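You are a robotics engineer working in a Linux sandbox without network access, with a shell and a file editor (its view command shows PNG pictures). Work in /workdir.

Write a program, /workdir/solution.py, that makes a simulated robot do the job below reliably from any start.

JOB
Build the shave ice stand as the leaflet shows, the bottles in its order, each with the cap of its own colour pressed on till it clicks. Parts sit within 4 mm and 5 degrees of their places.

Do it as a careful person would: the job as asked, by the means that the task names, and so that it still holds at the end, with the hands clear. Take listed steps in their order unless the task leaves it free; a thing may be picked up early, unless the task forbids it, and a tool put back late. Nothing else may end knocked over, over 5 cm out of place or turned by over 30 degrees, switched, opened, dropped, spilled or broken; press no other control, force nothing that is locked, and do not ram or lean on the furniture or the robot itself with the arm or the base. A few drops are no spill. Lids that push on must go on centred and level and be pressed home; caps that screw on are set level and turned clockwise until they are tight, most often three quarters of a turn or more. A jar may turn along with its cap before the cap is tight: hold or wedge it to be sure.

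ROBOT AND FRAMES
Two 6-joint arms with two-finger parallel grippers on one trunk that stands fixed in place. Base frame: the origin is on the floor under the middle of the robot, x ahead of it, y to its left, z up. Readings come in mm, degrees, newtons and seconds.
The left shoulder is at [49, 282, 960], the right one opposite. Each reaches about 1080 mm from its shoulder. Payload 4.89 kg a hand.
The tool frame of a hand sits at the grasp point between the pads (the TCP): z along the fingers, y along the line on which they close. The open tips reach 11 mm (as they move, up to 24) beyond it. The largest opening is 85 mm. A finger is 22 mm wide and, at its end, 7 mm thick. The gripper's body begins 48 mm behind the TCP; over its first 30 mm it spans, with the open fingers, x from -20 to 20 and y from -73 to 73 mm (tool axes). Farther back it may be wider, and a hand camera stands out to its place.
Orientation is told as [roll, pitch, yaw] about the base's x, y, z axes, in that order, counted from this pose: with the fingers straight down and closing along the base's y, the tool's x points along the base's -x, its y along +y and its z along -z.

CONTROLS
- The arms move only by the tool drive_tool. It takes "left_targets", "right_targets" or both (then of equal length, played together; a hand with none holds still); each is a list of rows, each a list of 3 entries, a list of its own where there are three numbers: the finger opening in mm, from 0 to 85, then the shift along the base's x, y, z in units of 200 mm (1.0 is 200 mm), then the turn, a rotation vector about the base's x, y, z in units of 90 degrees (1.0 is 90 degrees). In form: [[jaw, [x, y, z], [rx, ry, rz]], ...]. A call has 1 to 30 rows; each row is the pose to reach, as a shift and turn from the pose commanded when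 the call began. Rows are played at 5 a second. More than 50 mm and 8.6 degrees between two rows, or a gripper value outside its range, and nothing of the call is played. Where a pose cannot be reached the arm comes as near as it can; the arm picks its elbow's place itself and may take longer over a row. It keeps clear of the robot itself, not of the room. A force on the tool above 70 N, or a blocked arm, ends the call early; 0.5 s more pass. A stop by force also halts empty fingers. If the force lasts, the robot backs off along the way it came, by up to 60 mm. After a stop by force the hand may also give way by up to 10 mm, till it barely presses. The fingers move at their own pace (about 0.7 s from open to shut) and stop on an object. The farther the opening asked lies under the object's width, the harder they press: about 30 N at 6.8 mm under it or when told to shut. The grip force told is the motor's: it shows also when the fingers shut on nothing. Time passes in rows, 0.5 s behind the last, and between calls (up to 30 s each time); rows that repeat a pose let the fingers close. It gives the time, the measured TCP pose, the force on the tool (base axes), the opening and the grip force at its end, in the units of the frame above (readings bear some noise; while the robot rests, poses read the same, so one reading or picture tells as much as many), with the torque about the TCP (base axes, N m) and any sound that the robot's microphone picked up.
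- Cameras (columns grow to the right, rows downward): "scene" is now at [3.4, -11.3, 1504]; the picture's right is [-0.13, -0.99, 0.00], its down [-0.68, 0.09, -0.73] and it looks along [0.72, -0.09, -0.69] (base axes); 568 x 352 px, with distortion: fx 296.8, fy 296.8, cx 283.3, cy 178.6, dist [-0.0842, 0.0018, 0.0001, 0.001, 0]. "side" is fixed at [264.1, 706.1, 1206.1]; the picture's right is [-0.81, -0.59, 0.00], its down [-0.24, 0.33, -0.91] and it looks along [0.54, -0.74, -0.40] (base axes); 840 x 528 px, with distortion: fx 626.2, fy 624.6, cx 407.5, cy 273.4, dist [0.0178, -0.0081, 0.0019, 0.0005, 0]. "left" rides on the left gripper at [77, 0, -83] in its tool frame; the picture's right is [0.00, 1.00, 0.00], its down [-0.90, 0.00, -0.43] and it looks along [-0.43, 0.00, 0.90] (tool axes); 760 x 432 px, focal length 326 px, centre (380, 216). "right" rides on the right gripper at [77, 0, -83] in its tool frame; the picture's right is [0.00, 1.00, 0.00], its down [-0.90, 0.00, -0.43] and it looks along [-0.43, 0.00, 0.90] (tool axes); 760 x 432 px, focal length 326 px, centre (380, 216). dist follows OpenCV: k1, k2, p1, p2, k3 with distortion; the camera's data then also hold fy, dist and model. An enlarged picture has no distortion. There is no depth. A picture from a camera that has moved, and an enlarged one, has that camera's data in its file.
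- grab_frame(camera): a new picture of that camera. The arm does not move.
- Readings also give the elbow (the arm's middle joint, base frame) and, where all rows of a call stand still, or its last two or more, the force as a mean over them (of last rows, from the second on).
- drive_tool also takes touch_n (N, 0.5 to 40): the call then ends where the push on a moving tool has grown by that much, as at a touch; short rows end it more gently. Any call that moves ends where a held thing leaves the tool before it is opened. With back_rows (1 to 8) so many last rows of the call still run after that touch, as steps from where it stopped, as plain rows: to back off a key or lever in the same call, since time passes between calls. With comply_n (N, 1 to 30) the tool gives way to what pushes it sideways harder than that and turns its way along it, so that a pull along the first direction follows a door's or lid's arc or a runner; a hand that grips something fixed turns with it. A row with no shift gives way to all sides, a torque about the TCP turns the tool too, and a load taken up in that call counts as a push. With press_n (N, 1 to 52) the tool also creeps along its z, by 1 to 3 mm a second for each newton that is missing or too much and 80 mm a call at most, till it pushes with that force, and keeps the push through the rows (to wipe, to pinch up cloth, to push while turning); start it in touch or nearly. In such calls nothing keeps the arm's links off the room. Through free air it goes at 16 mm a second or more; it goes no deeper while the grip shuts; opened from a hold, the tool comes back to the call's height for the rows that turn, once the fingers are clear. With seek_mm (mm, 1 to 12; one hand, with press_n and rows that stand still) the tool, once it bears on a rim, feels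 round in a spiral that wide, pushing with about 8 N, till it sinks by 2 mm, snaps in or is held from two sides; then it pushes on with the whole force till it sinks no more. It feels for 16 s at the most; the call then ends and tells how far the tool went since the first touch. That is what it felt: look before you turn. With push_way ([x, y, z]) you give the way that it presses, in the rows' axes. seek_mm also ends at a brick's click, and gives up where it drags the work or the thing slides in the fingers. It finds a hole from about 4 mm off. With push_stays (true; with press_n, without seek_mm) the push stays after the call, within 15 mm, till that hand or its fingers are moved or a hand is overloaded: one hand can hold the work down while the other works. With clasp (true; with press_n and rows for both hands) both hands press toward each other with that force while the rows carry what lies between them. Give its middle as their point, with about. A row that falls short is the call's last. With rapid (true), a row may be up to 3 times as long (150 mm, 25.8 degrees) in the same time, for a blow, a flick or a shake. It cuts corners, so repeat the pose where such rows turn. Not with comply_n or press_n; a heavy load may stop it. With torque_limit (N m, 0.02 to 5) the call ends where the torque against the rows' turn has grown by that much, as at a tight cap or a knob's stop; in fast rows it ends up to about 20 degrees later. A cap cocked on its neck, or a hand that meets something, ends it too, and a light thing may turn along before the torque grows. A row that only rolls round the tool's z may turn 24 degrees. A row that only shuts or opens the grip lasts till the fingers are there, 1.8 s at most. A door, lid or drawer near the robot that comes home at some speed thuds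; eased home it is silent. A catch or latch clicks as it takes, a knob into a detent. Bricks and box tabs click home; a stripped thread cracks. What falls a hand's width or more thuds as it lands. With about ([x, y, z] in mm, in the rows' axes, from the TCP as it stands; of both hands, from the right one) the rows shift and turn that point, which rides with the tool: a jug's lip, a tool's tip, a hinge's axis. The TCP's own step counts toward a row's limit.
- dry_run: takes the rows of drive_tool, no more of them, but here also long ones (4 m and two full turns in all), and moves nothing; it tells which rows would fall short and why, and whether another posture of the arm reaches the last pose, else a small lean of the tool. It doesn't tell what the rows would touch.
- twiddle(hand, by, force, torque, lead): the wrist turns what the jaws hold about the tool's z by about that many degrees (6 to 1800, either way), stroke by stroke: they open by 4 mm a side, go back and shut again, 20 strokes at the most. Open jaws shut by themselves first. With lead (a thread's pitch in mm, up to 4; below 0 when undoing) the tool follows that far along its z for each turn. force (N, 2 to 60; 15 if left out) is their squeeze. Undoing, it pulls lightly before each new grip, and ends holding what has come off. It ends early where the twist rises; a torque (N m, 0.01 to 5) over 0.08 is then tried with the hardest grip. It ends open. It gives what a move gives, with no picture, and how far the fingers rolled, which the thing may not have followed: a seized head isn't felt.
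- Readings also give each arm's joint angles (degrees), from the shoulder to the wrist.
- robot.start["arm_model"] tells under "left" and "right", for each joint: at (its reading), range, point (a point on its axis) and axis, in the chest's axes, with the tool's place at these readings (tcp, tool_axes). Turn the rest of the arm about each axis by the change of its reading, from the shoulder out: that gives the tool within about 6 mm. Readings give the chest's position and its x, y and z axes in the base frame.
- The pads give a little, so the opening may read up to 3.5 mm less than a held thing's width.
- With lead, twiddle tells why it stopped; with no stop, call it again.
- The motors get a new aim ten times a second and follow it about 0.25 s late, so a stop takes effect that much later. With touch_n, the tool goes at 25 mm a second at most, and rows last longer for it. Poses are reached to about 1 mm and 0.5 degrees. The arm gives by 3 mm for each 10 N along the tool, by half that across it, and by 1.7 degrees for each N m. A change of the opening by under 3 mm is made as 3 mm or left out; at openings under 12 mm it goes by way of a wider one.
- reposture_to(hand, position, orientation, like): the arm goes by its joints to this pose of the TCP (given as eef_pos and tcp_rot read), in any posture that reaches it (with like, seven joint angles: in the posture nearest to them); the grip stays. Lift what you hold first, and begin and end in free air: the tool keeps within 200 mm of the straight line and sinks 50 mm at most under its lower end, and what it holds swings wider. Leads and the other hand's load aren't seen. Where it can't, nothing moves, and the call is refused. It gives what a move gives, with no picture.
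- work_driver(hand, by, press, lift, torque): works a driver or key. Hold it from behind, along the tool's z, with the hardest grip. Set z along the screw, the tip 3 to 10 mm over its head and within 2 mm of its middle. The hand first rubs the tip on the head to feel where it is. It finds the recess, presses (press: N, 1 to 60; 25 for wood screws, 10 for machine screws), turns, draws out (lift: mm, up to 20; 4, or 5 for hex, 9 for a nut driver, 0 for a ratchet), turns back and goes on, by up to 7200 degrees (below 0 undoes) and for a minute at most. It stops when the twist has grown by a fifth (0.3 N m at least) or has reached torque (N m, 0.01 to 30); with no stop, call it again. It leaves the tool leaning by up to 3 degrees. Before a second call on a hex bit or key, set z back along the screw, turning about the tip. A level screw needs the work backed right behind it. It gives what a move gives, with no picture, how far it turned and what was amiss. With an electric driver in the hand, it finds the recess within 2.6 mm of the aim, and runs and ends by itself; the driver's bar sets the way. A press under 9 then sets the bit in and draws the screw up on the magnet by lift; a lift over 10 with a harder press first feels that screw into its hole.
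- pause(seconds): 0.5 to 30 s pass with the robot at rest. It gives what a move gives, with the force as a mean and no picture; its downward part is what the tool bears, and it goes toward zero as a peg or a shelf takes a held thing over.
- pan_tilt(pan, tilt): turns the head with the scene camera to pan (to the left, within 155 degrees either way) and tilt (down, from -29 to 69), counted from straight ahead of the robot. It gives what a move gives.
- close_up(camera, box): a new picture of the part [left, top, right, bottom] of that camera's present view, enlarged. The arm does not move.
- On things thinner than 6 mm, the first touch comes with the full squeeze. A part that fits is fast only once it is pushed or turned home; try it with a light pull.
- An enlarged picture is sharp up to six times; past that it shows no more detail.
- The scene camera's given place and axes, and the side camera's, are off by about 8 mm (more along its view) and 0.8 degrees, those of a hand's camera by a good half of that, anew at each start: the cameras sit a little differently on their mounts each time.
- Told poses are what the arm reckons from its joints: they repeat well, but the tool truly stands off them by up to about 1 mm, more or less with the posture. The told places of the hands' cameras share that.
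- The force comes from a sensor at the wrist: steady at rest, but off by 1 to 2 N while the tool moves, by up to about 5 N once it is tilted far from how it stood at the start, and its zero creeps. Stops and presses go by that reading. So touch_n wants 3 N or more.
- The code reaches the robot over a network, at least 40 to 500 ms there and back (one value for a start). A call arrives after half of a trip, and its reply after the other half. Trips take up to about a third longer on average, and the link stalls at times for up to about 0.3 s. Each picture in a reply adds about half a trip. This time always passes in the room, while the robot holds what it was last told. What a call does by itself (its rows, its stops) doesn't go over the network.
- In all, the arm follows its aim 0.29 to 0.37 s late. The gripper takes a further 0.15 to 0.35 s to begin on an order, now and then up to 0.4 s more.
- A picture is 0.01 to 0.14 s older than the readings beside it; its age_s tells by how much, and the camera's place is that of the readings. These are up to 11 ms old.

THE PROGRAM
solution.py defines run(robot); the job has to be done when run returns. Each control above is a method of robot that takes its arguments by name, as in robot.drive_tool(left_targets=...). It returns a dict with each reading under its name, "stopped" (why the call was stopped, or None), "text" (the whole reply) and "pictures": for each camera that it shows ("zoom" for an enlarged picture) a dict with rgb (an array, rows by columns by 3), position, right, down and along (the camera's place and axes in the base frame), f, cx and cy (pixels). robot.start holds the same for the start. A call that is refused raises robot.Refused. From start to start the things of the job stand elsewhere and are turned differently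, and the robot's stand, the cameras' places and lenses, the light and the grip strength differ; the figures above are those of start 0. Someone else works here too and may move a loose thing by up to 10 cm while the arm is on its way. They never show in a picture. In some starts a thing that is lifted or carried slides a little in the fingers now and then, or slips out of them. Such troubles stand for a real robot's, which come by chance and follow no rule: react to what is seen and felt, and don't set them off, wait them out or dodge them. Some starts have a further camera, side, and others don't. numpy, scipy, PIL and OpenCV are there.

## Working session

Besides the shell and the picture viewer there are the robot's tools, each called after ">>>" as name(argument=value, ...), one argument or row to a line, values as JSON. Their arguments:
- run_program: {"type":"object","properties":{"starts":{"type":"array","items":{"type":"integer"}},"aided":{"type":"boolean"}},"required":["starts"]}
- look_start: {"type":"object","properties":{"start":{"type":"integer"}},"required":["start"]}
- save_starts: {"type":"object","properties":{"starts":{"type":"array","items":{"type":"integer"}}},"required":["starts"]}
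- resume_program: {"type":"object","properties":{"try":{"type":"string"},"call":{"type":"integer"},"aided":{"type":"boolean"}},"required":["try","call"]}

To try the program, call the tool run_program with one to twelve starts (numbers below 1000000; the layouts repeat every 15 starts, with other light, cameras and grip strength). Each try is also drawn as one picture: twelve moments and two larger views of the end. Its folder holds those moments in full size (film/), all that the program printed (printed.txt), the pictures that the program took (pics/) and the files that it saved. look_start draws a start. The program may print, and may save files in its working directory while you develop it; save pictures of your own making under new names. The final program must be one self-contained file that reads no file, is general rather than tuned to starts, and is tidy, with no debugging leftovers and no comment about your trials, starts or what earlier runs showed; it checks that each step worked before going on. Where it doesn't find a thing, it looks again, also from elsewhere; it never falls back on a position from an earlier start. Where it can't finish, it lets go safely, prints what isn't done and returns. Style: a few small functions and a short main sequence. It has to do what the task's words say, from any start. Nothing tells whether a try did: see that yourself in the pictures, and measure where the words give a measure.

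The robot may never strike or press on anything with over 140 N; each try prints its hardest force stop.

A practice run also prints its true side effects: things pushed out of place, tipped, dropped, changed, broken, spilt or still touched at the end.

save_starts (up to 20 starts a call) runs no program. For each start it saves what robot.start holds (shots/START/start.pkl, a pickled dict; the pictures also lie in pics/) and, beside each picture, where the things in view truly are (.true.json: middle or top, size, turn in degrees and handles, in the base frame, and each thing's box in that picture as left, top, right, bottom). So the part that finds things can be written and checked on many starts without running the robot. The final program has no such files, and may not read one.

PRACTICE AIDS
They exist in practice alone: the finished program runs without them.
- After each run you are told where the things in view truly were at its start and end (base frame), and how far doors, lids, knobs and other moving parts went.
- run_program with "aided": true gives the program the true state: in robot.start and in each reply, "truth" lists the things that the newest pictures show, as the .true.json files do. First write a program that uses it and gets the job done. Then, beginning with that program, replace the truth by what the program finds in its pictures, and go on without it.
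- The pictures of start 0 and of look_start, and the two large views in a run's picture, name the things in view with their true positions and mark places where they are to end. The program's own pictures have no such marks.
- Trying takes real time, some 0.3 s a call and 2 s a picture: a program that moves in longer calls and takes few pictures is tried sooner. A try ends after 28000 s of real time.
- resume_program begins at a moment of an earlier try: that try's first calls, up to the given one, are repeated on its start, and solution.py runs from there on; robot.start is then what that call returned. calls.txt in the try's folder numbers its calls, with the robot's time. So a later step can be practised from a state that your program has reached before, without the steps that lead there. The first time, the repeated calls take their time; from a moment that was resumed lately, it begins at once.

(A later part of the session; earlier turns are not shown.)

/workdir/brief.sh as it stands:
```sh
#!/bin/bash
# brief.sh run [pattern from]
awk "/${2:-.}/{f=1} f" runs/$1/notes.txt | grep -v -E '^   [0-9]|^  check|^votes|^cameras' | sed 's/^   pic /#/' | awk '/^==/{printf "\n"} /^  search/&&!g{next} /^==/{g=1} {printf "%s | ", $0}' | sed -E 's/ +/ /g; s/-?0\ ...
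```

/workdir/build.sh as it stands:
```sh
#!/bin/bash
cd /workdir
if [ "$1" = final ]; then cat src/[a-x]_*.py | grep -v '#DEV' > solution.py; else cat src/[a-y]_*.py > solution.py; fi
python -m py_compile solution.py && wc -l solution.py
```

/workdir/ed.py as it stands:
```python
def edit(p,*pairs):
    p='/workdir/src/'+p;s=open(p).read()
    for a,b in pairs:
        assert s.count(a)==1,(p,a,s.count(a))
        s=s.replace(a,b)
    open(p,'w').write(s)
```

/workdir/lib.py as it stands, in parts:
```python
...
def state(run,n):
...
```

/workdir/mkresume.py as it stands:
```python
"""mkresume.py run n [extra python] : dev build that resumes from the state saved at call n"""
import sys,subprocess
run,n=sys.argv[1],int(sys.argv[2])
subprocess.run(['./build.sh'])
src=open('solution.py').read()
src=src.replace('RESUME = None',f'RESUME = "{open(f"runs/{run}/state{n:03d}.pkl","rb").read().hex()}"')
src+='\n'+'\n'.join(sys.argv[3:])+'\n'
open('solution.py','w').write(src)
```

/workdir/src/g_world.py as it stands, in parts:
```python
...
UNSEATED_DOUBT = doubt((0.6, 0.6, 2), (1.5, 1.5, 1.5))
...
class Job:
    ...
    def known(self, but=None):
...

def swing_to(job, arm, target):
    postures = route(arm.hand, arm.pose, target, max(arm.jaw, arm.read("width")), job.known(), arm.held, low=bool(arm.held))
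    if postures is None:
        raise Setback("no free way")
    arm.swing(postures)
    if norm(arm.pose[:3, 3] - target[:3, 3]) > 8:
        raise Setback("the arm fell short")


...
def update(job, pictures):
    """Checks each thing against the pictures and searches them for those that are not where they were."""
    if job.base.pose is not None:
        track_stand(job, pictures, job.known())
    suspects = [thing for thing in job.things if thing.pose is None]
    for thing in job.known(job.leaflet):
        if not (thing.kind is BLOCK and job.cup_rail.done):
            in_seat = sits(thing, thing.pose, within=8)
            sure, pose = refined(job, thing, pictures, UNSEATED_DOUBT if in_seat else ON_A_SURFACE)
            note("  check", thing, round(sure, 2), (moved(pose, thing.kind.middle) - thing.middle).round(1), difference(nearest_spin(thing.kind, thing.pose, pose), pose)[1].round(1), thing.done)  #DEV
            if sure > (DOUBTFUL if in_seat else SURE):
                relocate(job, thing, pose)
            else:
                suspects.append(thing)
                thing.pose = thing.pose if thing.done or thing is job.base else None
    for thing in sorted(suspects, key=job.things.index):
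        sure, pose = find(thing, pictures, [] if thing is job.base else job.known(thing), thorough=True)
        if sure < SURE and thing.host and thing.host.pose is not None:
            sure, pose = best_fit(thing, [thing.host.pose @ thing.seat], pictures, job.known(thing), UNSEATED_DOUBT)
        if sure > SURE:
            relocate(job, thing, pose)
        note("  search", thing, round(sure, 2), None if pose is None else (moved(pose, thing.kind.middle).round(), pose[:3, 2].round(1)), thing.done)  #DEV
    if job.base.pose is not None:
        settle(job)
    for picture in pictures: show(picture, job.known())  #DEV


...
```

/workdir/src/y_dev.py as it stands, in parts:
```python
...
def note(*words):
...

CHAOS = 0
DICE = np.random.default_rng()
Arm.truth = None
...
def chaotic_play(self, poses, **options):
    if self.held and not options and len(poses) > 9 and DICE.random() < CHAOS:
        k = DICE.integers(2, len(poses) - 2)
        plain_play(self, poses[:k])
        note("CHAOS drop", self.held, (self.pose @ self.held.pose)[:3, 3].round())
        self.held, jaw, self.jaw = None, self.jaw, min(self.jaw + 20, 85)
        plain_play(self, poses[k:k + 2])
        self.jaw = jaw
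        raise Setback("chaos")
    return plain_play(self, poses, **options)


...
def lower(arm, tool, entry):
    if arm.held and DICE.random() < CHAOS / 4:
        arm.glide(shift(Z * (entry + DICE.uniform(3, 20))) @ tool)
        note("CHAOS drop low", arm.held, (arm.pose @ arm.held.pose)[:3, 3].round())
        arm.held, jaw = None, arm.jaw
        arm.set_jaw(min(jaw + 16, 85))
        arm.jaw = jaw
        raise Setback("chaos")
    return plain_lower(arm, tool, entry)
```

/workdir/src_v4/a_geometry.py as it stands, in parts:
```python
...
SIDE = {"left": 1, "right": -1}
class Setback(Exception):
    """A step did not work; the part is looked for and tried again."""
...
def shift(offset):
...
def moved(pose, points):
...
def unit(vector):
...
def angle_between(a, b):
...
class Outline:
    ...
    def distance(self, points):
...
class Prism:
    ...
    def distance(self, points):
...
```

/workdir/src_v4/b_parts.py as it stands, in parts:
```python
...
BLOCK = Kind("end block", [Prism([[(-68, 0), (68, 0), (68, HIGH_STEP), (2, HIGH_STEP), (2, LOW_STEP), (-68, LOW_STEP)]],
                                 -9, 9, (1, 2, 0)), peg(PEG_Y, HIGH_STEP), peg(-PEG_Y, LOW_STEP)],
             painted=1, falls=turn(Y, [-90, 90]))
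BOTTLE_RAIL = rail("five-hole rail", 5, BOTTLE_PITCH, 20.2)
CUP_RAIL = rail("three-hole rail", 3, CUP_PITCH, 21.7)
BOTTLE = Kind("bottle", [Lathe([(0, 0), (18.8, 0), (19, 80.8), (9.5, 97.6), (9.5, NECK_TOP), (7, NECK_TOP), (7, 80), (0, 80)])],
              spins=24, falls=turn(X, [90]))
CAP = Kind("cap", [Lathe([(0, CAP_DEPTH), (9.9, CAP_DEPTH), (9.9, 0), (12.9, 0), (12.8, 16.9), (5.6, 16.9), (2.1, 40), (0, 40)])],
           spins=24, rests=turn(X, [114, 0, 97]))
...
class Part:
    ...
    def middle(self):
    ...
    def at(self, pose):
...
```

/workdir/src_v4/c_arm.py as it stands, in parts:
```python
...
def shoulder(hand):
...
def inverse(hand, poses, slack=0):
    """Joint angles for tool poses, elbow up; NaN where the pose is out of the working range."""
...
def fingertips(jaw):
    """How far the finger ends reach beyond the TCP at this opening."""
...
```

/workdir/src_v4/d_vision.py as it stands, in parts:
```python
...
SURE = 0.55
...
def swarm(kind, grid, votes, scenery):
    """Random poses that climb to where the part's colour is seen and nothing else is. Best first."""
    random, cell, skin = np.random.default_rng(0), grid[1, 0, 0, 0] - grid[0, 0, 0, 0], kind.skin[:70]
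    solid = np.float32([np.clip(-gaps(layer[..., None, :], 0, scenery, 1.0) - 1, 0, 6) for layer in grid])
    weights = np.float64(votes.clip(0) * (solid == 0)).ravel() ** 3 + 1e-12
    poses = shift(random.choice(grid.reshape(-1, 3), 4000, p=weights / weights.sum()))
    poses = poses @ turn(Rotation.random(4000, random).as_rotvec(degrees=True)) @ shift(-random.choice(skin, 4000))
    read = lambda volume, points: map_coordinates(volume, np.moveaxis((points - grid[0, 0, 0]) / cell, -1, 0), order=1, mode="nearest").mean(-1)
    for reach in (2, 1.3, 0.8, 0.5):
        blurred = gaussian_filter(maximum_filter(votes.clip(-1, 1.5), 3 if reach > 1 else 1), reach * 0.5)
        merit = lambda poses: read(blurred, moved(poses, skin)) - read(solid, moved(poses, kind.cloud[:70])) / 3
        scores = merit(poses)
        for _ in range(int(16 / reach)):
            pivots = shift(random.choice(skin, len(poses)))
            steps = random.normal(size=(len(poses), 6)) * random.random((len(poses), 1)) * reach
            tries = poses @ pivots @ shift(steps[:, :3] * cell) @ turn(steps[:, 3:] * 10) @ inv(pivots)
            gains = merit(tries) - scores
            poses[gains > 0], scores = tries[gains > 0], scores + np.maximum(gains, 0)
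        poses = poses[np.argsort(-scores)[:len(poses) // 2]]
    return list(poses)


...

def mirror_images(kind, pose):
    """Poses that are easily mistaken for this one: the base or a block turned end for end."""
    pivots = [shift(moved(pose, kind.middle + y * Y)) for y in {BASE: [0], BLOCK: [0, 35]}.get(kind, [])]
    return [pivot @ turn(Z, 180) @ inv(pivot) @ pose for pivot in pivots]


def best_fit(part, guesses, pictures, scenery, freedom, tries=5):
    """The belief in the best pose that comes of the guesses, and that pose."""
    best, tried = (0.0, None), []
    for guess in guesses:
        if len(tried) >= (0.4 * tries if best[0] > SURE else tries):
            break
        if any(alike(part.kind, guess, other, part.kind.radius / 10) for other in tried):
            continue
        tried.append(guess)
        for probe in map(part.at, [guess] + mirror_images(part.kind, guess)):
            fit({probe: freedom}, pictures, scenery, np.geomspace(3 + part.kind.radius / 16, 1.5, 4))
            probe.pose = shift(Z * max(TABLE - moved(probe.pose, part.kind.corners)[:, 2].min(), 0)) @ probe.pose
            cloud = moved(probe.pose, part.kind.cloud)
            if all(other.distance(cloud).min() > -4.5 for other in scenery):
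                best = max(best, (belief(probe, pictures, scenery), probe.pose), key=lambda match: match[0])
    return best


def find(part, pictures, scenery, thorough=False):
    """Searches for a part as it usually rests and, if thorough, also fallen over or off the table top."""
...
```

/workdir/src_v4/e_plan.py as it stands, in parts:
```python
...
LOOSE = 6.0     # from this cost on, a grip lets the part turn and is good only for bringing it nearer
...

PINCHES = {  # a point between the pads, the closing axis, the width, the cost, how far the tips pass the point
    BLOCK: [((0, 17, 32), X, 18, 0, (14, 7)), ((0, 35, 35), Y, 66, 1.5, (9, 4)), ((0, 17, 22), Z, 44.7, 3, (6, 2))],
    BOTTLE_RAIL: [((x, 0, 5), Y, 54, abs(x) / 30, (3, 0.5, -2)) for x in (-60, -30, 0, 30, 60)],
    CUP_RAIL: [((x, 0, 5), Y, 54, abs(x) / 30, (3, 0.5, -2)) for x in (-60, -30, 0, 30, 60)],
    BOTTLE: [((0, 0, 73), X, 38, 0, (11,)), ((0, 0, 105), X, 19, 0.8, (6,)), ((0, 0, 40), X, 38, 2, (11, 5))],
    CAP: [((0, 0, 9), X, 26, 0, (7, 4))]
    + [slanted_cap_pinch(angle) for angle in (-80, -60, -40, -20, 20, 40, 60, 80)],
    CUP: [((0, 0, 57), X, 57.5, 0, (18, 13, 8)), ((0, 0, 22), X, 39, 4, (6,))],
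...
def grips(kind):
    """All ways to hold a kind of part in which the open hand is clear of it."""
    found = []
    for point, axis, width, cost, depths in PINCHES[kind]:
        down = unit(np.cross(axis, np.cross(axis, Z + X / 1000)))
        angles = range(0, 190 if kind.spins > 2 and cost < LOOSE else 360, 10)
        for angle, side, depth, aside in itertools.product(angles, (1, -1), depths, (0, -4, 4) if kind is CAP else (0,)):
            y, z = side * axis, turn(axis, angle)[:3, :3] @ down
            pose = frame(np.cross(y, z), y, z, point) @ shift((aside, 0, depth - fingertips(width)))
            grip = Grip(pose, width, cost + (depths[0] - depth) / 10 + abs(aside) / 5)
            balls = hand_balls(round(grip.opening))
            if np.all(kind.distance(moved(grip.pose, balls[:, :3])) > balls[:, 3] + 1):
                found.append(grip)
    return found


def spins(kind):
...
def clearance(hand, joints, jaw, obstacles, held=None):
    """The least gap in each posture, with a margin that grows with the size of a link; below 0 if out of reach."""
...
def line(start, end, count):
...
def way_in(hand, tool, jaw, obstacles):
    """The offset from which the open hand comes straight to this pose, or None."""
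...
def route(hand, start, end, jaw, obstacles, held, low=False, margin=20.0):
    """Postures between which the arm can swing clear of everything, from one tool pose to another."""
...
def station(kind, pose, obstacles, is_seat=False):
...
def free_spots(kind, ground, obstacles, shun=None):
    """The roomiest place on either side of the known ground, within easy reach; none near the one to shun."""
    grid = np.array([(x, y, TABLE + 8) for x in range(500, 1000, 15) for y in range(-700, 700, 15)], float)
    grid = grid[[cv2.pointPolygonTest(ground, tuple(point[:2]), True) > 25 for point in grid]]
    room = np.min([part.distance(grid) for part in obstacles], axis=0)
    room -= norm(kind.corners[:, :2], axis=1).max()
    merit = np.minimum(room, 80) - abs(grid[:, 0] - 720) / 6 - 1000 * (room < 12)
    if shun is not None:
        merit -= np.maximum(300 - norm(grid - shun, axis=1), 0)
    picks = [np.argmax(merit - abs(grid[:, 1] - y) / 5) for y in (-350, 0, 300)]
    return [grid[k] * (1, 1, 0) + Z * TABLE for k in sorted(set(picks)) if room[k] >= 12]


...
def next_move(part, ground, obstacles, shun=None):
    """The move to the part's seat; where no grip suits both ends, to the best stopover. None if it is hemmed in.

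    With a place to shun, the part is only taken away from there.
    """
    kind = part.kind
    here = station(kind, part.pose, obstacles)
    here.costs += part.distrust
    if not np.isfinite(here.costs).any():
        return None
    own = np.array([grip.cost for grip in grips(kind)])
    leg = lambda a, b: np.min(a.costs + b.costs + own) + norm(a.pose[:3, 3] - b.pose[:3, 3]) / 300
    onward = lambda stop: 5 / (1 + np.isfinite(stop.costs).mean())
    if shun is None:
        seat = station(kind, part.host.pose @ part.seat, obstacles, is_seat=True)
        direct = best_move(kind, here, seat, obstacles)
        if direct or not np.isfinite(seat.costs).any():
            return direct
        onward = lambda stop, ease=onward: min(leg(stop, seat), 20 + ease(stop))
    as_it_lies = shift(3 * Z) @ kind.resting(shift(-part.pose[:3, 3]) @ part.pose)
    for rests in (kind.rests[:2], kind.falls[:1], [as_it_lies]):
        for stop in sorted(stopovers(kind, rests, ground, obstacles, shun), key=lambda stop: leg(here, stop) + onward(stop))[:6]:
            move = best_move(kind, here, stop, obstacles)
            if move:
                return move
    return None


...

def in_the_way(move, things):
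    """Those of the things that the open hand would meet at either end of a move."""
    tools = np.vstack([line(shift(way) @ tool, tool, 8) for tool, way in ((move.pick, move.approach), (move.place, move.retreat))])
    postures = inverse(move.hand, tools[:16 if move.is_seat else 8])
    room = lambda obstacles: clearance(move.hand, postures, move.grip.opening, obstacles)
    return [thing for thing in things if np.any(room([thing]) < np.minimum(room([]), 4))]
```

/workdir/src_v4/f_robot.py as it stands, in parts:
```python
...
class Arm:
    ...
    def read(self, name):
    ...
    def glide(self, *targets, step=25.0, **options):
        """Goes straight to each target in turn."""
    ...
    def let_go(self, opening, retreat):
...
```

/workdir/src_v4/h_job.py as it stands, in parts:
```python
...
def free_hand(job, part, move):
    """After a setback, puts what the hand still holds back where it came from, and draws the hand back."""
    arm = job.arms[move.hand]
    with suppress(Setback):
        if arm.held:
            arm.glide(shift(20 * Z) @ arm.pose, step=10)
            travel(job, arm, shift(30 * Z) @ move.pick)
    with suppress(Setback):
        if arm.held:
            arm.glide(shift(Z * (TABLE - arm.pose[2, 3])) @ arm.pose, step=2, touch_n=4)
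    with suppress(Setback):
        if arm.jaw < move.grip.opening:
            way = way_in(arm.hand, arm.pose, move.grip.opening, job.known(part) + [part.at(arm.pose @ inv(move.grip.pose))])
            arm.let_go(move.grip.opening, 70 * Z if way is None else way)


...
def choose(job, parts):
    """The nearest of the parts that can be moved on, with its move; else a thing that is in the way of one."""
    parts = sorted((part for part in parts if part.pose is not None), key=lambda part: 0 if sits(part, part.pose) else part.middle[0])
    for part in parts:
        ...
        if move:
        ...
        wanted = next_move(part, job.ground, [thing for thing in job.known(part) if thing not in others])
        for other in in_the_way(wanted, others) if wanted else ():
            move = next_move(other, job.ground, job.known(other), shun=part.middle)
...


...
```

```bash
cd /workdir && export OMP_NUM_THREADS=1 OPENBLAS_NUM_THREADS=1 && cat > /tmp/e.py <<'E'
from ed import edit
edit('d_vision.py',
('''def mirror_images(kind, pose):''','''def clash(a, b):
    """Whether two things would take up the same room."""
    return b.distance(moved(a.pose, a.kind.cloud)).min() < -4.5 or a.kind is b.kind and norm(a.middle - b.middle) < 10


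def mirror_images(kind, pose):'''),
('''            cloud = moved(probe.pose, part.kind.cloud)
            if all(other.distance(cloud).min() > -4.5 for other in scenery):
''','''            if not any(clash(probe, other) for other in scenery):
'''))
edit('e_plan.py',
('''PINCHES = {  # a point between the pads, the closing axis, the width, the cost, how far the tips pass the point''',
 '''PINCHES = {  # a point between the pads, the closing axis, the width, the cost, how far the tips pass the point, any limit of slant'''),
('''    CAP: [((0, 0, 9), X, 26, 0, (7, 4))]
''','''    CAP: [((0, 0, 9), X, 26, 0, (7, 4)), ((0, 0, 27), X, 10, 4, (7, 3), 40)]
'''),
('''    for point, axis, width, cost, depths in PINCHES[kind]:''','''    for point, axis, width, cost, depths, *limit in PINCHES[kind]:'''),
('''        angles = range(0, 190 if kind.spins > 2 and cost < LOOSE else 360, 10)
''','''        angles = range(0, 1 + min([180 if kind.spins > 2 and cost < LOOSE else 350] + limit), 10)
'''),
('''    merit = np.minimum(room, 80) - abs''','''    merit = np.minimum(room, 60) - abs'''),
('''        seat = station(kind, part.host.pose @ part.seat, obstacles, is_seat=True)
''','''        seat = station(kind, part.host.pose @ part.seat, obstacles, is_seat=True)
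        if any(clash(part.at(seat.pose), other) for other in obstacles if not other.done):
            return None
'''),
('''def in_the_way(move, things):
    """Those of the things that the open hand would meet at either end of a move."""''','''def in_the_way(part, move, things):
    """Those of the things that lie where a move is to end, or that the open hand would meet at either end."""'''),
('''    return [thing for thing in things if np.any(room([thing]) < np.minimum(room([]), 4))]''',
'''    return [thing for thing in things if np.any(room([thing]) < np.minimum(room([]), 4)) or clash(part.at(move.goal), thing)]'''))
edit('g_world.py',
('''def swing_to(job, arm, target):
    postures = route(arm.hand, arm.pose, target, max(arm.jaw, arm.read("width")), job.known(), arm.held, low=bool(arm.held))
    if postures is None:
        raise Setback("no free way")
''','''def way_out(arm, opening, obstacles):
    """The short straight way on which a hand in a tight place, or at the end of its reach, has most room."""
    tool = arm.pose
    home = unit((shoulder(arm.hand) - tool[:3, 3]) * (1, 1, 0))
    ways = 70 * unit(np.array([Z - tool[:3, 2], Z, -tool[:3, 2], Z + home / 2, Z / 2 + home]))
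    room = lambda way: clearance(arm.hand, inverse(arm.hand, line(tool, shift(way) @ tool, 10)), opening, obstacles, arm.held)
    return max(ways, key=lambda way: np.minimum(room(way), 5).sum())


def swing_to(job, arm, target):
    opening = max(arm.jaw, arm.read("width"))
    plan = lambda start: route(arm.hand, start, target, opening, job.known(), arm.held, low=bool(arm.held))
    postures = plan(arm.pose)
    if postures is None:
        clear = shift(way_out(arm, opening, job.known())) @ arm.pose
        postures = plan(clear)
        note("way out", clear[:3, 3] - arm.pose[:3, 3], postures is not None)  #DEV
        if postures is None or arm.glide(clear, step=8, touch_n=10):
            raise Setback("no free way")
'''),
('''        sure, pose = find(thing, pictures, [] if thing is job.base else job.known(thing), thorough=True)
        if sure < SURE and thing.host and thing.host.pose is not None:
            sure, pose = best_fit(thing, [thing.host.pose @ thing.seat], pictures, job.known(thing), UNSEATED_DOUBT)
''','''        scenery = [] if thing is job.base else job.known(thing)
        seats = [part.host.pose @ part.seat for part in job.parts if part.kind is thing.kind and part.host in job.known()]
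        sure, pose = max(find(thing, pictures, scenery, thorough=True), best_fit(thing, seats, pictures, scenery, UNSEATED_DOUBT, 15),
                         key=lambda match: match[0])
'''))
edit('h_job.py',
('''            way = way_in(arm.hand, arm.pose, move.grip.opening, job.known(part) + [part.at(arm.pose @ inv(move.grip.pose))])
            arm.let_go(move.grip.opening, 70 * Z if way is None else way)
''','''            left, arm.held = part.at(arm.pose @ (arm.held.pose if arm.held else inv(move.grip.pose))), None
            arm.let_go(move.grip.opening, way_out(arm, move.grip.opening, job.known(part) + [left]))
'''),
('in_the_way(wanted, others)','in_the_way(part, wanted, others)'))
edit('y_dev.py',
('''    if self.held and not options and len(poses) > 9 and DICE.random() < CHAOS:
        k = DICE.integers(2, len(poses) - 2)
''','''    if self.held and not options and len(poses) > 9 and DICE.random() < CHAOS.get(self.held.kind.name, 0):
        CHAOS[self.held.kind.name] /= 3
        k = DICE.integers(2, max(0.6 * len(poses), 3))
'''),
('min(self.jaw + 20, 85)','min(self.read("width") + 8, 85)'),
('CHAOS = 0\n','CHAOS = {}\n'),
('''    if arm.held and DICE.random() < CHAOS / 4:''','''    if arm.held and DICE.random() < CHAOS.get("low", 0):'''),
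('min(jaw + 16, 85)','min(arm.read("width") + 8, 85)'))
E
PYTHONPATH=. python /tmp/e.py && ./build.sh && cat > t20.py <<'E'
from lib import *
import os
tilt=lambda T:int(round(angle_between(T[:3,2],-Z)))
for a in sys.argv[1:]:
    run,n=a.split(':');ns=sorted(int(x[-7:-4]) for x in glob.glob(f'runs/{run}/state*.pkl'));n=ns[int(n)] if int(n)<0 else int(n)
    job=state(run,n);t=time.time()
    waiting=next((parts for step in job.steps if (parts:=[p for p in step if not p.done])),[])
    print(run,n,[(str(p),None if p.pose is None else (p.middle.round(),p.pose[:3,2].round(1))) for p in waiting])
    p,m=choose(job,waiting)
    print('  ->',m and (str(p),m.hand,m.grip.width,round(m.grip.cost,1),tilt(m.pick),tilt(m.place),m.is_seat),round(time.time()-t))
E
python t20.py 019_start85:-1 019_start83:-1 019_start75:-1 019_start81:-1
```

```text
1827 solution.py
019_start85 600 [('green cap', None), ('blue cap', (array([807., -23., 777.]), array([-0.,  0.,  1.])))]
  -> None 2
019_start83 560 [('green cap', (array([ 833., -105.,  802.]), array([ 0.3, -0. ,  1. ])))]
  -> None 1
019_start75 441 [('yellow cap', (array([847.,  35., 785.]), array([-0.1, -0. , -1. ]))), ('blue cap', None)]
  -> None 1
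019_start81 380 [('tan five-hole rail', (array([961., -81., 780.]), array([-0. , -0.2,  1. ])))]
  -> None 104
```

```bash
cd /workdir && export OMP_NUM_THREADS=1 OPENBLAS_NUM_THREADS=1 && cat > t21.py <<'E'
from lib import *
for run,n,idx in (('019_start85',600,4),('019_start83',560,3),('019_start75',441,2)):
    job=state(run,n);p=job.caps[idx];ob=job.known(p);G=grips(CAP)
    print(run,p.middle.round(),sum(g.width==10 for g in G),'nozzle grips; done',[(str(q),q.done) for q in job.parts if not q.done and q.kind in (BOTTLE,BLOCK,CUP_RAIL,BOTTLE_RAIL)])
    for w in (10,26):
      for play in (12,6):
        tools=np.array([p.pose@s@g.pose for g in G if g.width==w for s in spins(CAP)])
        tools=tools[tools[:,2,2]<0]
        for hand in SIDE:
            J=inverse(hand,tools@shift(Z*(fingertips(w)-fingertips(w+play))));c=clearance(hand,J,w+play,ob);k=c.argmax()
            print('  ',w,play,hand,c.max().round(1),(c>1.8).sum(),tools[k,:3,3].round(),tools[k,:3,2].round(1),tools[k,:3,1].round(1),[(str(o),clearance(hand,J[k:k+1],w+play,[o]).round(1)[0]) for o in ob if clearance(hand,J[k:k+1],w+play,[o])<min(4,c.max()+1)])
E
python t21.py | sed 's/np.float64//g' | cut -c1-220
```

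```text
019_start85 [807. -23. 777.] 46 nozzle grips; done []
   10 12 left -2.0 0 [803. -21. 805.] [ 0. -0. -1.] [ 0.4  0.9 -0. ] [('brown three-hole rail', (-2.0))]
   10 12 right -1.8 0 [807. -23. 806.] [-0.2  0.1 -1. ] [-0.4 -0.9  0. ] [('brown three-hole rail', (-1.8))]
   10 6 left -0.8 0 [800. -20. 804.] [ 0.2 -0.1 -1. ] [ 0.4  0.9 -0. ] [('brown three-hole rail', (-0.8))]
   10 6 right -0.8 0 [800. -20. 804.] [ 0.2 -0.1 -1. ] [-0.4 -0.9  0. ] [('brown three-hole rail', (-0.8))]
   26 12 left -3.0 0 [807. -23. 783.] [ 0. -0. -1.] [-0.4 -0.9  0. ] [('teal base', (-3.0)), ('tan five-hole rail', (-3.0)), ('brown three-hole rail', (-3.0)), ('printed leaflet', (-3.0)), ('brown sign', (-3.0)), ('red b
   26 12 right -3.0 0 [807. -23. 783.] [ 0. -0. -1.] [ 0.4 -0.9  0. ] [('teal base', (-3.0)), ('tan five-hole rail', (-3.0)), ('brown three-hole rail', (-3.0)), ('printed leaflet', (-3.0)), ('brown sign', (-3.0)), ('red 
   26 6 left -3.0 0 [807. -23. 783.] [ 0. -0. -1.] [-0.4 -0.9  0. ] [('teal base', (-3.0)), ('tan five-hole rail', (-3.0)), ('brown three-hole rail', (-3.0)), ('printed leaflet', (-3.0)), ('brown sign', (-3.0)), ('red bo
   26 6 right -3.0 0 [807. -23. 783.] [ 0. -0. -1.] [ 0.4 -0.9  0. ] [('teal base', (-3.0)), ('tan five-hole rail', (-3.0)), ('brown three-hole rail', (-3.0)), ('printed leaflet', (-3.0)), ('brown sign', (-3.0)), ('red b
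019_start83 [ 833. -105.  802.] 46 nozzle grips; done []
   10 12 left -2.8 0 [ 827. -105.  829.] [ 0.4 -0.  -0.9] [-0. -1.  0.] [('tan five-hole rail', (-2.8))]
   10 12 right -2.8 0 [ 827. -105.  829.] [ 0.4 -0.  -0.9] [-0. -1.  0.] [('tan five-hole rail', (-2.8))]
   10 6 left -2.8 0 [ 827. -105.  829.] [ 0.4 -0.  -0.9] [-0. -1.  0.] [('tan five-hole rail', (-2.8))]
   10 6 right -2.8 0 [ 827. -105.  829.] [ 0.4 -0.  -0.9] [-0. -1.  0.] [('tan five-hole rail', (-2.8))]
   26 12 left 0.7 0 [ 825. -105.  812.] [ 0. -0. -1.] [-0. -1.  0.] [('brown three-hole rail', (0.9)), ('yellow bottle', (0.7))]
   26 12 right 0.7 0 [ 825. -105.  812.] [ 0. -0. -1.] [-0. -1.  0.] [('brown three-hole rail', (0.9)), ('yellow bottle', (0.7))]
   26 6 left 0.9 0 [ 825. -105.  812.] [ 0. -0. -1.] [-0. -1.  0.] [('brown three-hole rail', (0.9)), ('yellow bottle', (1.1))]
   26 6 right 0.9 0 [ 825. -105.  812.] [ 0. -0. -1.] [-0. -1.  0.] [('brown three-hole rail', (0.9)), ('yellow bottle', (1.1))]
019_start75 [847.  35. 785.] 46 nozzle grips; done []Traceback (most recent call last):
  File "/workdir/t21.py", line 10, in <module>
    J=inverse(hand,tools@shift(Z*(fingertips(w)-fingertips(w+play))));c=clearance(hand,J,w+play,ob);k=c.argmax()
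                                                                                                      ~~~~~~~~^^
ValueError: attempt to get argmax of an empty sequence
```

```bash
cd /workdir && export OMP_NUM_THREADS=1 OPENBLAS_NUM_THREADS=1 && cat > /tmp/e.py <<'E'
from ed import edit
edit('e_plan.py',('((0, 0, 27), X, 10, 4, (7, 3), 40)','((0, 0, 34), X, 10, 4, (14, 8, 2), 40)'))
E
PYTHONPATH=. python /tmp/e.py; python t20.py 019_start85:-1 019_start83:-1; ls runs/019_start83/state*.pkl | tail -12 | tr '\n' ' '; grep -a -A28 'CHAOS drop green cap' runs/019_start83/notes.txt | tail -4 | cut -c1-100; grep -a -A28 'CHAOS drop blue cap' runs/019_start85/notes.txt | tail -4 | cut -c1-100;  ls runs/019_start85/state*.pkl | tail -12 | tr '\n' ' '
```

```text
019_start85 600 [('green cap', None), ('blue cap', (array([807., -23., 777.]), array([-0.,  0.,  1.])))]
  -> ('blue cap', 'right', 10, 5.2, 10, 10, True) 2
019_start83 560 [('green cap', (array([ 833., -105.,  802.]), array([ 0.3, -0. ,  1. ])))]
  -> None 1
runs/019_start83/state412.pkl runs/019_start83/state427.pkl runs/019_start83/state436.pkl runs/019_start83/state450.pkl runs/019_start83/state458.pkl runs/019_start83/state471.pkl runs/019_start83/state485.pkl runs/019_start83/state493.pkl runs/019_start83/state507.pkl runs/019_start83/state514.pkl runs/019_start83/state537.pkl runs/019_start83/state560.pkl   check green bottle 0.76 [ 0.7 -0.7  0.6] [-0.3 -0.   0. ] True
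  check blue bottle 0.82 [-0.1 -0.   0.4] [-0.2  0.1  0. ] True
  check pink cup 0.78 [-0.3  0.1 -0. ] [ 0. -0. -0.] False
  check pink cup 0.71 [ 0.1  0.2 -0. ] [0. 0. 0.] False
  check green bottle 0.83 [-0.1  0.2  0.6] [ 0.  -0.3  0. ] True
  check blue bottle 0.82 [-0.3 -0.1  0.7] [-0.3  0.1  0. ] True
  check pink cup 0.82 [ 0.2  0.1 -0. ] [ 0.  0. -0.] False
  check pink cup 0.84 [ 0.2  0.  -0. ] [ 0. -0. -0.] False
runs/019_start85/state384.pkl runs/019_start85/state391.pkl runs/019_start85/state400.pkl runs/019_start85/state423.pkl runs/019_start85/state437.pkl runs/019_start85/state445.pkl runs/019_start85/state457.pkl runs/019_start85/state466.pkl runs/019_start85/state489.pkl runs/019_start85/state500.pkl runs/019_start85/state550.pkl runs/019_start85/state600.pkl 
```

```bash
cd /workdir && python mkresume.py 019_start85 489
```

```text
1827 solution.py
```

>>> resume_program(
  try="019_start85",
  call=489,
)

```text
start 85: the program ran to its end; ended at 1907 s after 133 calls; force stops 0; side effects: none; picture: runs/020_start85/film.png
truly, at the start (base frame, mm): stand base middle [847.0, -17.0, 752.0], turned -88.0 degrees; five-hole rail middle [685.0, 150.0, 745.0], turned -89.0 degrees; three-hole rail middle [672.0, -322.0, 745.0], turned -86.0 degrees; surfboard sign middle [975.0, -358.0, 833.0], turned -82.0 degrees; stepped end block middle [824.0, -251.0, 769.0], turned -71.0 degrees; stepped end block middle [1112.0, -399.0, 769.0], turned 18.0 degrees; cherry bottle middle [851.0, 295.0, 795.0], turned -43.0 degrees; mango bottle middle [967.0, 313.0, 795.0], turned 87.0 degrees; lemon bottle middle [814.0, 223.0, 795.0], turned 52.0 degrees; lime bottle middle [968.0, 233.0, 795.0], turned 33.0 degrees; coconut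 bottle middle [886.0, 215.0, 795.0], turned -167.0 degrees; shave ice cup middle [784.0, -335.0, 770.0], turned 106.0 degrees; shave ice cup middle [832.0, -513.0, 770.0], turned 122.0 degrees; shave ice cup middle [894.0, -414.0, 770.0], turned -75.0 degrees; nozzle cap middle [712.0, 394.0, 750.0], turned 37.0 degrees; nozzle cap middle [783.0, 297.0, 750.0], turned 46.0 degrees
truly, at the end (base frame, mm): stand base middle [852.0, -22.0, 752.0], turned -93.0 degrees; five-hole rail middle [875.0, -24.0, 807.0], turned -93.0 degrees; three-hole rail middle [801.0, -20.0, 782.0], turned 87.0 degrees; surfboard sign middle [925.0, -26.0, 850.0], turned -93.0 degrees; stepped end block middle [847.0, 138.0, 786.0], turned -93.0 degrees; stepped end block middle [828.0, -181.0, 786.0], turned -93.0 degrees; cherry bottle middle [880.0, 88.0, 812.0], turned -37.0 degrees; mango bottle middle [878.0, 32.0, 812.0], turned 63.0 degrees; lemon bottle middle [874.0, -25.0, 812.0], turned 8.0 degrees; lime bottle middle [872.0, -82.0, 812.0], turned 12.0 degrees; coconut bottle middle [868.0, -138.0, 812.0], turned -150.0 degrees; shave ice cup middle [796.0, -109.0, 787.0], turned 162.0 degrees; shave ice cup middle [805.0, 69.0, 787.0], turned 151.0 degrees; shave ice cup middle [801.0, -20.0, 787.0], turned -45.0 degrees; nozzle cap middle [880.0, 88.0, 876.0], turned 133.0 degrees; nozzle cap middle [878.0, 32.0, 876.0], turned -124.0 degrees
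The stand is built.
```

```bash
cd /workdir && ./brief.sh 020_start85 . 400 | head -8; grep -a -A22 '== blue cap' runs/020_start85/notes.txt | grep -a ' t=' | head -12 | cut -c1-130
```

```text
== blue cap right 10 5.2 seat 10.0 10.0 | confirm 0.85 [0.2 -0.1 0 0 0 0] | #491 | in hand 0 0.87 [0.2 0.5 -0.2 -0.1 0.9 0] | #496 | host 0.9 [0.6 0.1 0 0 0 0] | #496 | short by [0.8 0 1.2] | after 0.92 [0.3 0.2 1.3] [0.5 0.1 0] | #502 | 
== blue cap right 26 0.0 seat 10.0 10.0 | short by [0.3 -0.2 1.6] | after 0.92 [0.5 0.3 0.1] [0.4 0.2 0] clicked | #509 | 
== green cap left 36 9.0 stop 40.0 40.0 | confirm 0.87 [1.1 -0.5 0 0 0.1 -0.3] | #512 | short by [1. -0.3 0] | confirm 0.52 [3.6 -4. 0 2.3 3.3 -9.] | rival 0.84 | #521 | 
== green cap left 26 0.0 seat 54.0 60.0 | confirm 0.94 [0.5 -0.3 0 -0.1 -0.1 0.3] | #524 | in hand 0 0.97 [-0.3 -0.1 0.3 0.1 -1.2 -0.2] | #530 | host 0.88 [0.5 -1. 0 0 0 0] | #530 | short by [0.3 -0.1 0.6] | after 0.85 [0.1 0.3 0.4] [0.6 0.5 0] | #536 | 
== green cap right 26 0.0 seat 10.0 10.0 | short by [0.2 -0.1 1.7] | after 0.92 [0.6 -0.4 0.5] [0.3 0.5 0] clicked | #544 | 
== pink cup right 57.5 0.0 seat 20.0 20.0 | confirm 0.79 [-0.4 -0.7 0 0 0 0] | #546 | in hand 15 0.76 [-0.4 0 0.7 0.2 0 -0.1] | #551 | host 0.85 [0.4 -0.3 0 0 0 0] | #551 | short by [0 0.4 0.2] | after 0.8 [-0.1 0 0.9] [0.4 -0.4 0] | #557 | 
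== pink cup right 57.5 0.0 seat 10.0 10.0 | confirm 0.75 [0.6 -0.4 0 0 0 0] | #559 | in hand 15 0.78 [-0.7 -0.4 0.8 -0.2 -0.2 0] | #564 | host 0.81 [0.2 -0.3 0 0 0 0.1] | #564 | short by [-0.6 -0.4 -0.3] | after 0.79 [-0.8 -0.1 0.2] [0.6 -1.2 0] | #570 | 
   490 t=1493/1728 r [794.7 -18.1 907.2] F[-1.1 -0.4 -0.9] w22.0/22 g0   
   492 t=1499/1736 r [804.2 -21.8 813.2] F[-1.1 -0.7 -1. ] w22.0/22 g0 [6]  
   493 t=1501/1740 r [804.2 -21.8 813.2] F[-1.1 -0.9 -1. ] w6.3/2 g36   
   494 t=1503/1744 r [803.7 -21.  857.9] F[-1.3 -0.8 -0.9] w6.3/2 g36   
   495 t=1506/1749 r [ 862.1 -139.3  944.9] F[-1.5 -0.6 -0.7] w6.3/2 g36   
   497 t=1509/1753 r [ 863.1 -140.4  927.6] F[-1.5 -0.9 -0.5] w6.3/2 g37   
   498 t=1512/1758 r [ 863.  -139.4  912.8] F[-1.7 -0.9  1.1] w6.3/2 g37 [5]  
   499 t=1514/1762 r [ 864.1 -139.7  912.8] F[-2.6 -1.3  1.1] w6.3/2 g37 [5] stopped in row 3 (right hand): TOUCH 
   500 t=1515/1764 r [ 864.1 -139.7  912.8] F[-2.5 -1.  -0.3] w22.0/22 g0   
   501 t=1518/1767 r [ 856.  -140.9 1007. ] F[-1.3 -1.5 -0.8] w22.0/22 g0   
   503 t=1522/1772 r [ 873.3 -137.5  933.5] F[-1.9 -0.8 -0.3] w16.1/16 g0   
   504 t=1524/1774 r [ 873.5 -136.9  903.1] F[-1.3 -0.5 -0.6] w16.1/16 g0   
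```

```bash
cd /workdir && ./build.sh && echo "CHAOS = {'sign':0.9,'cup':0.35,'cap':0.06,'bottle':0.1,'end block':0.25,'five-hole rail':0.15,'three-hole rail':0.15}" >> solution.py; rm -rf runs/019_start{76,77,79}/pics; df -h /workdir | tail -1
```

```text
1827 solution.py
/dev/vda        252G  2.2G   79G   3% /
```

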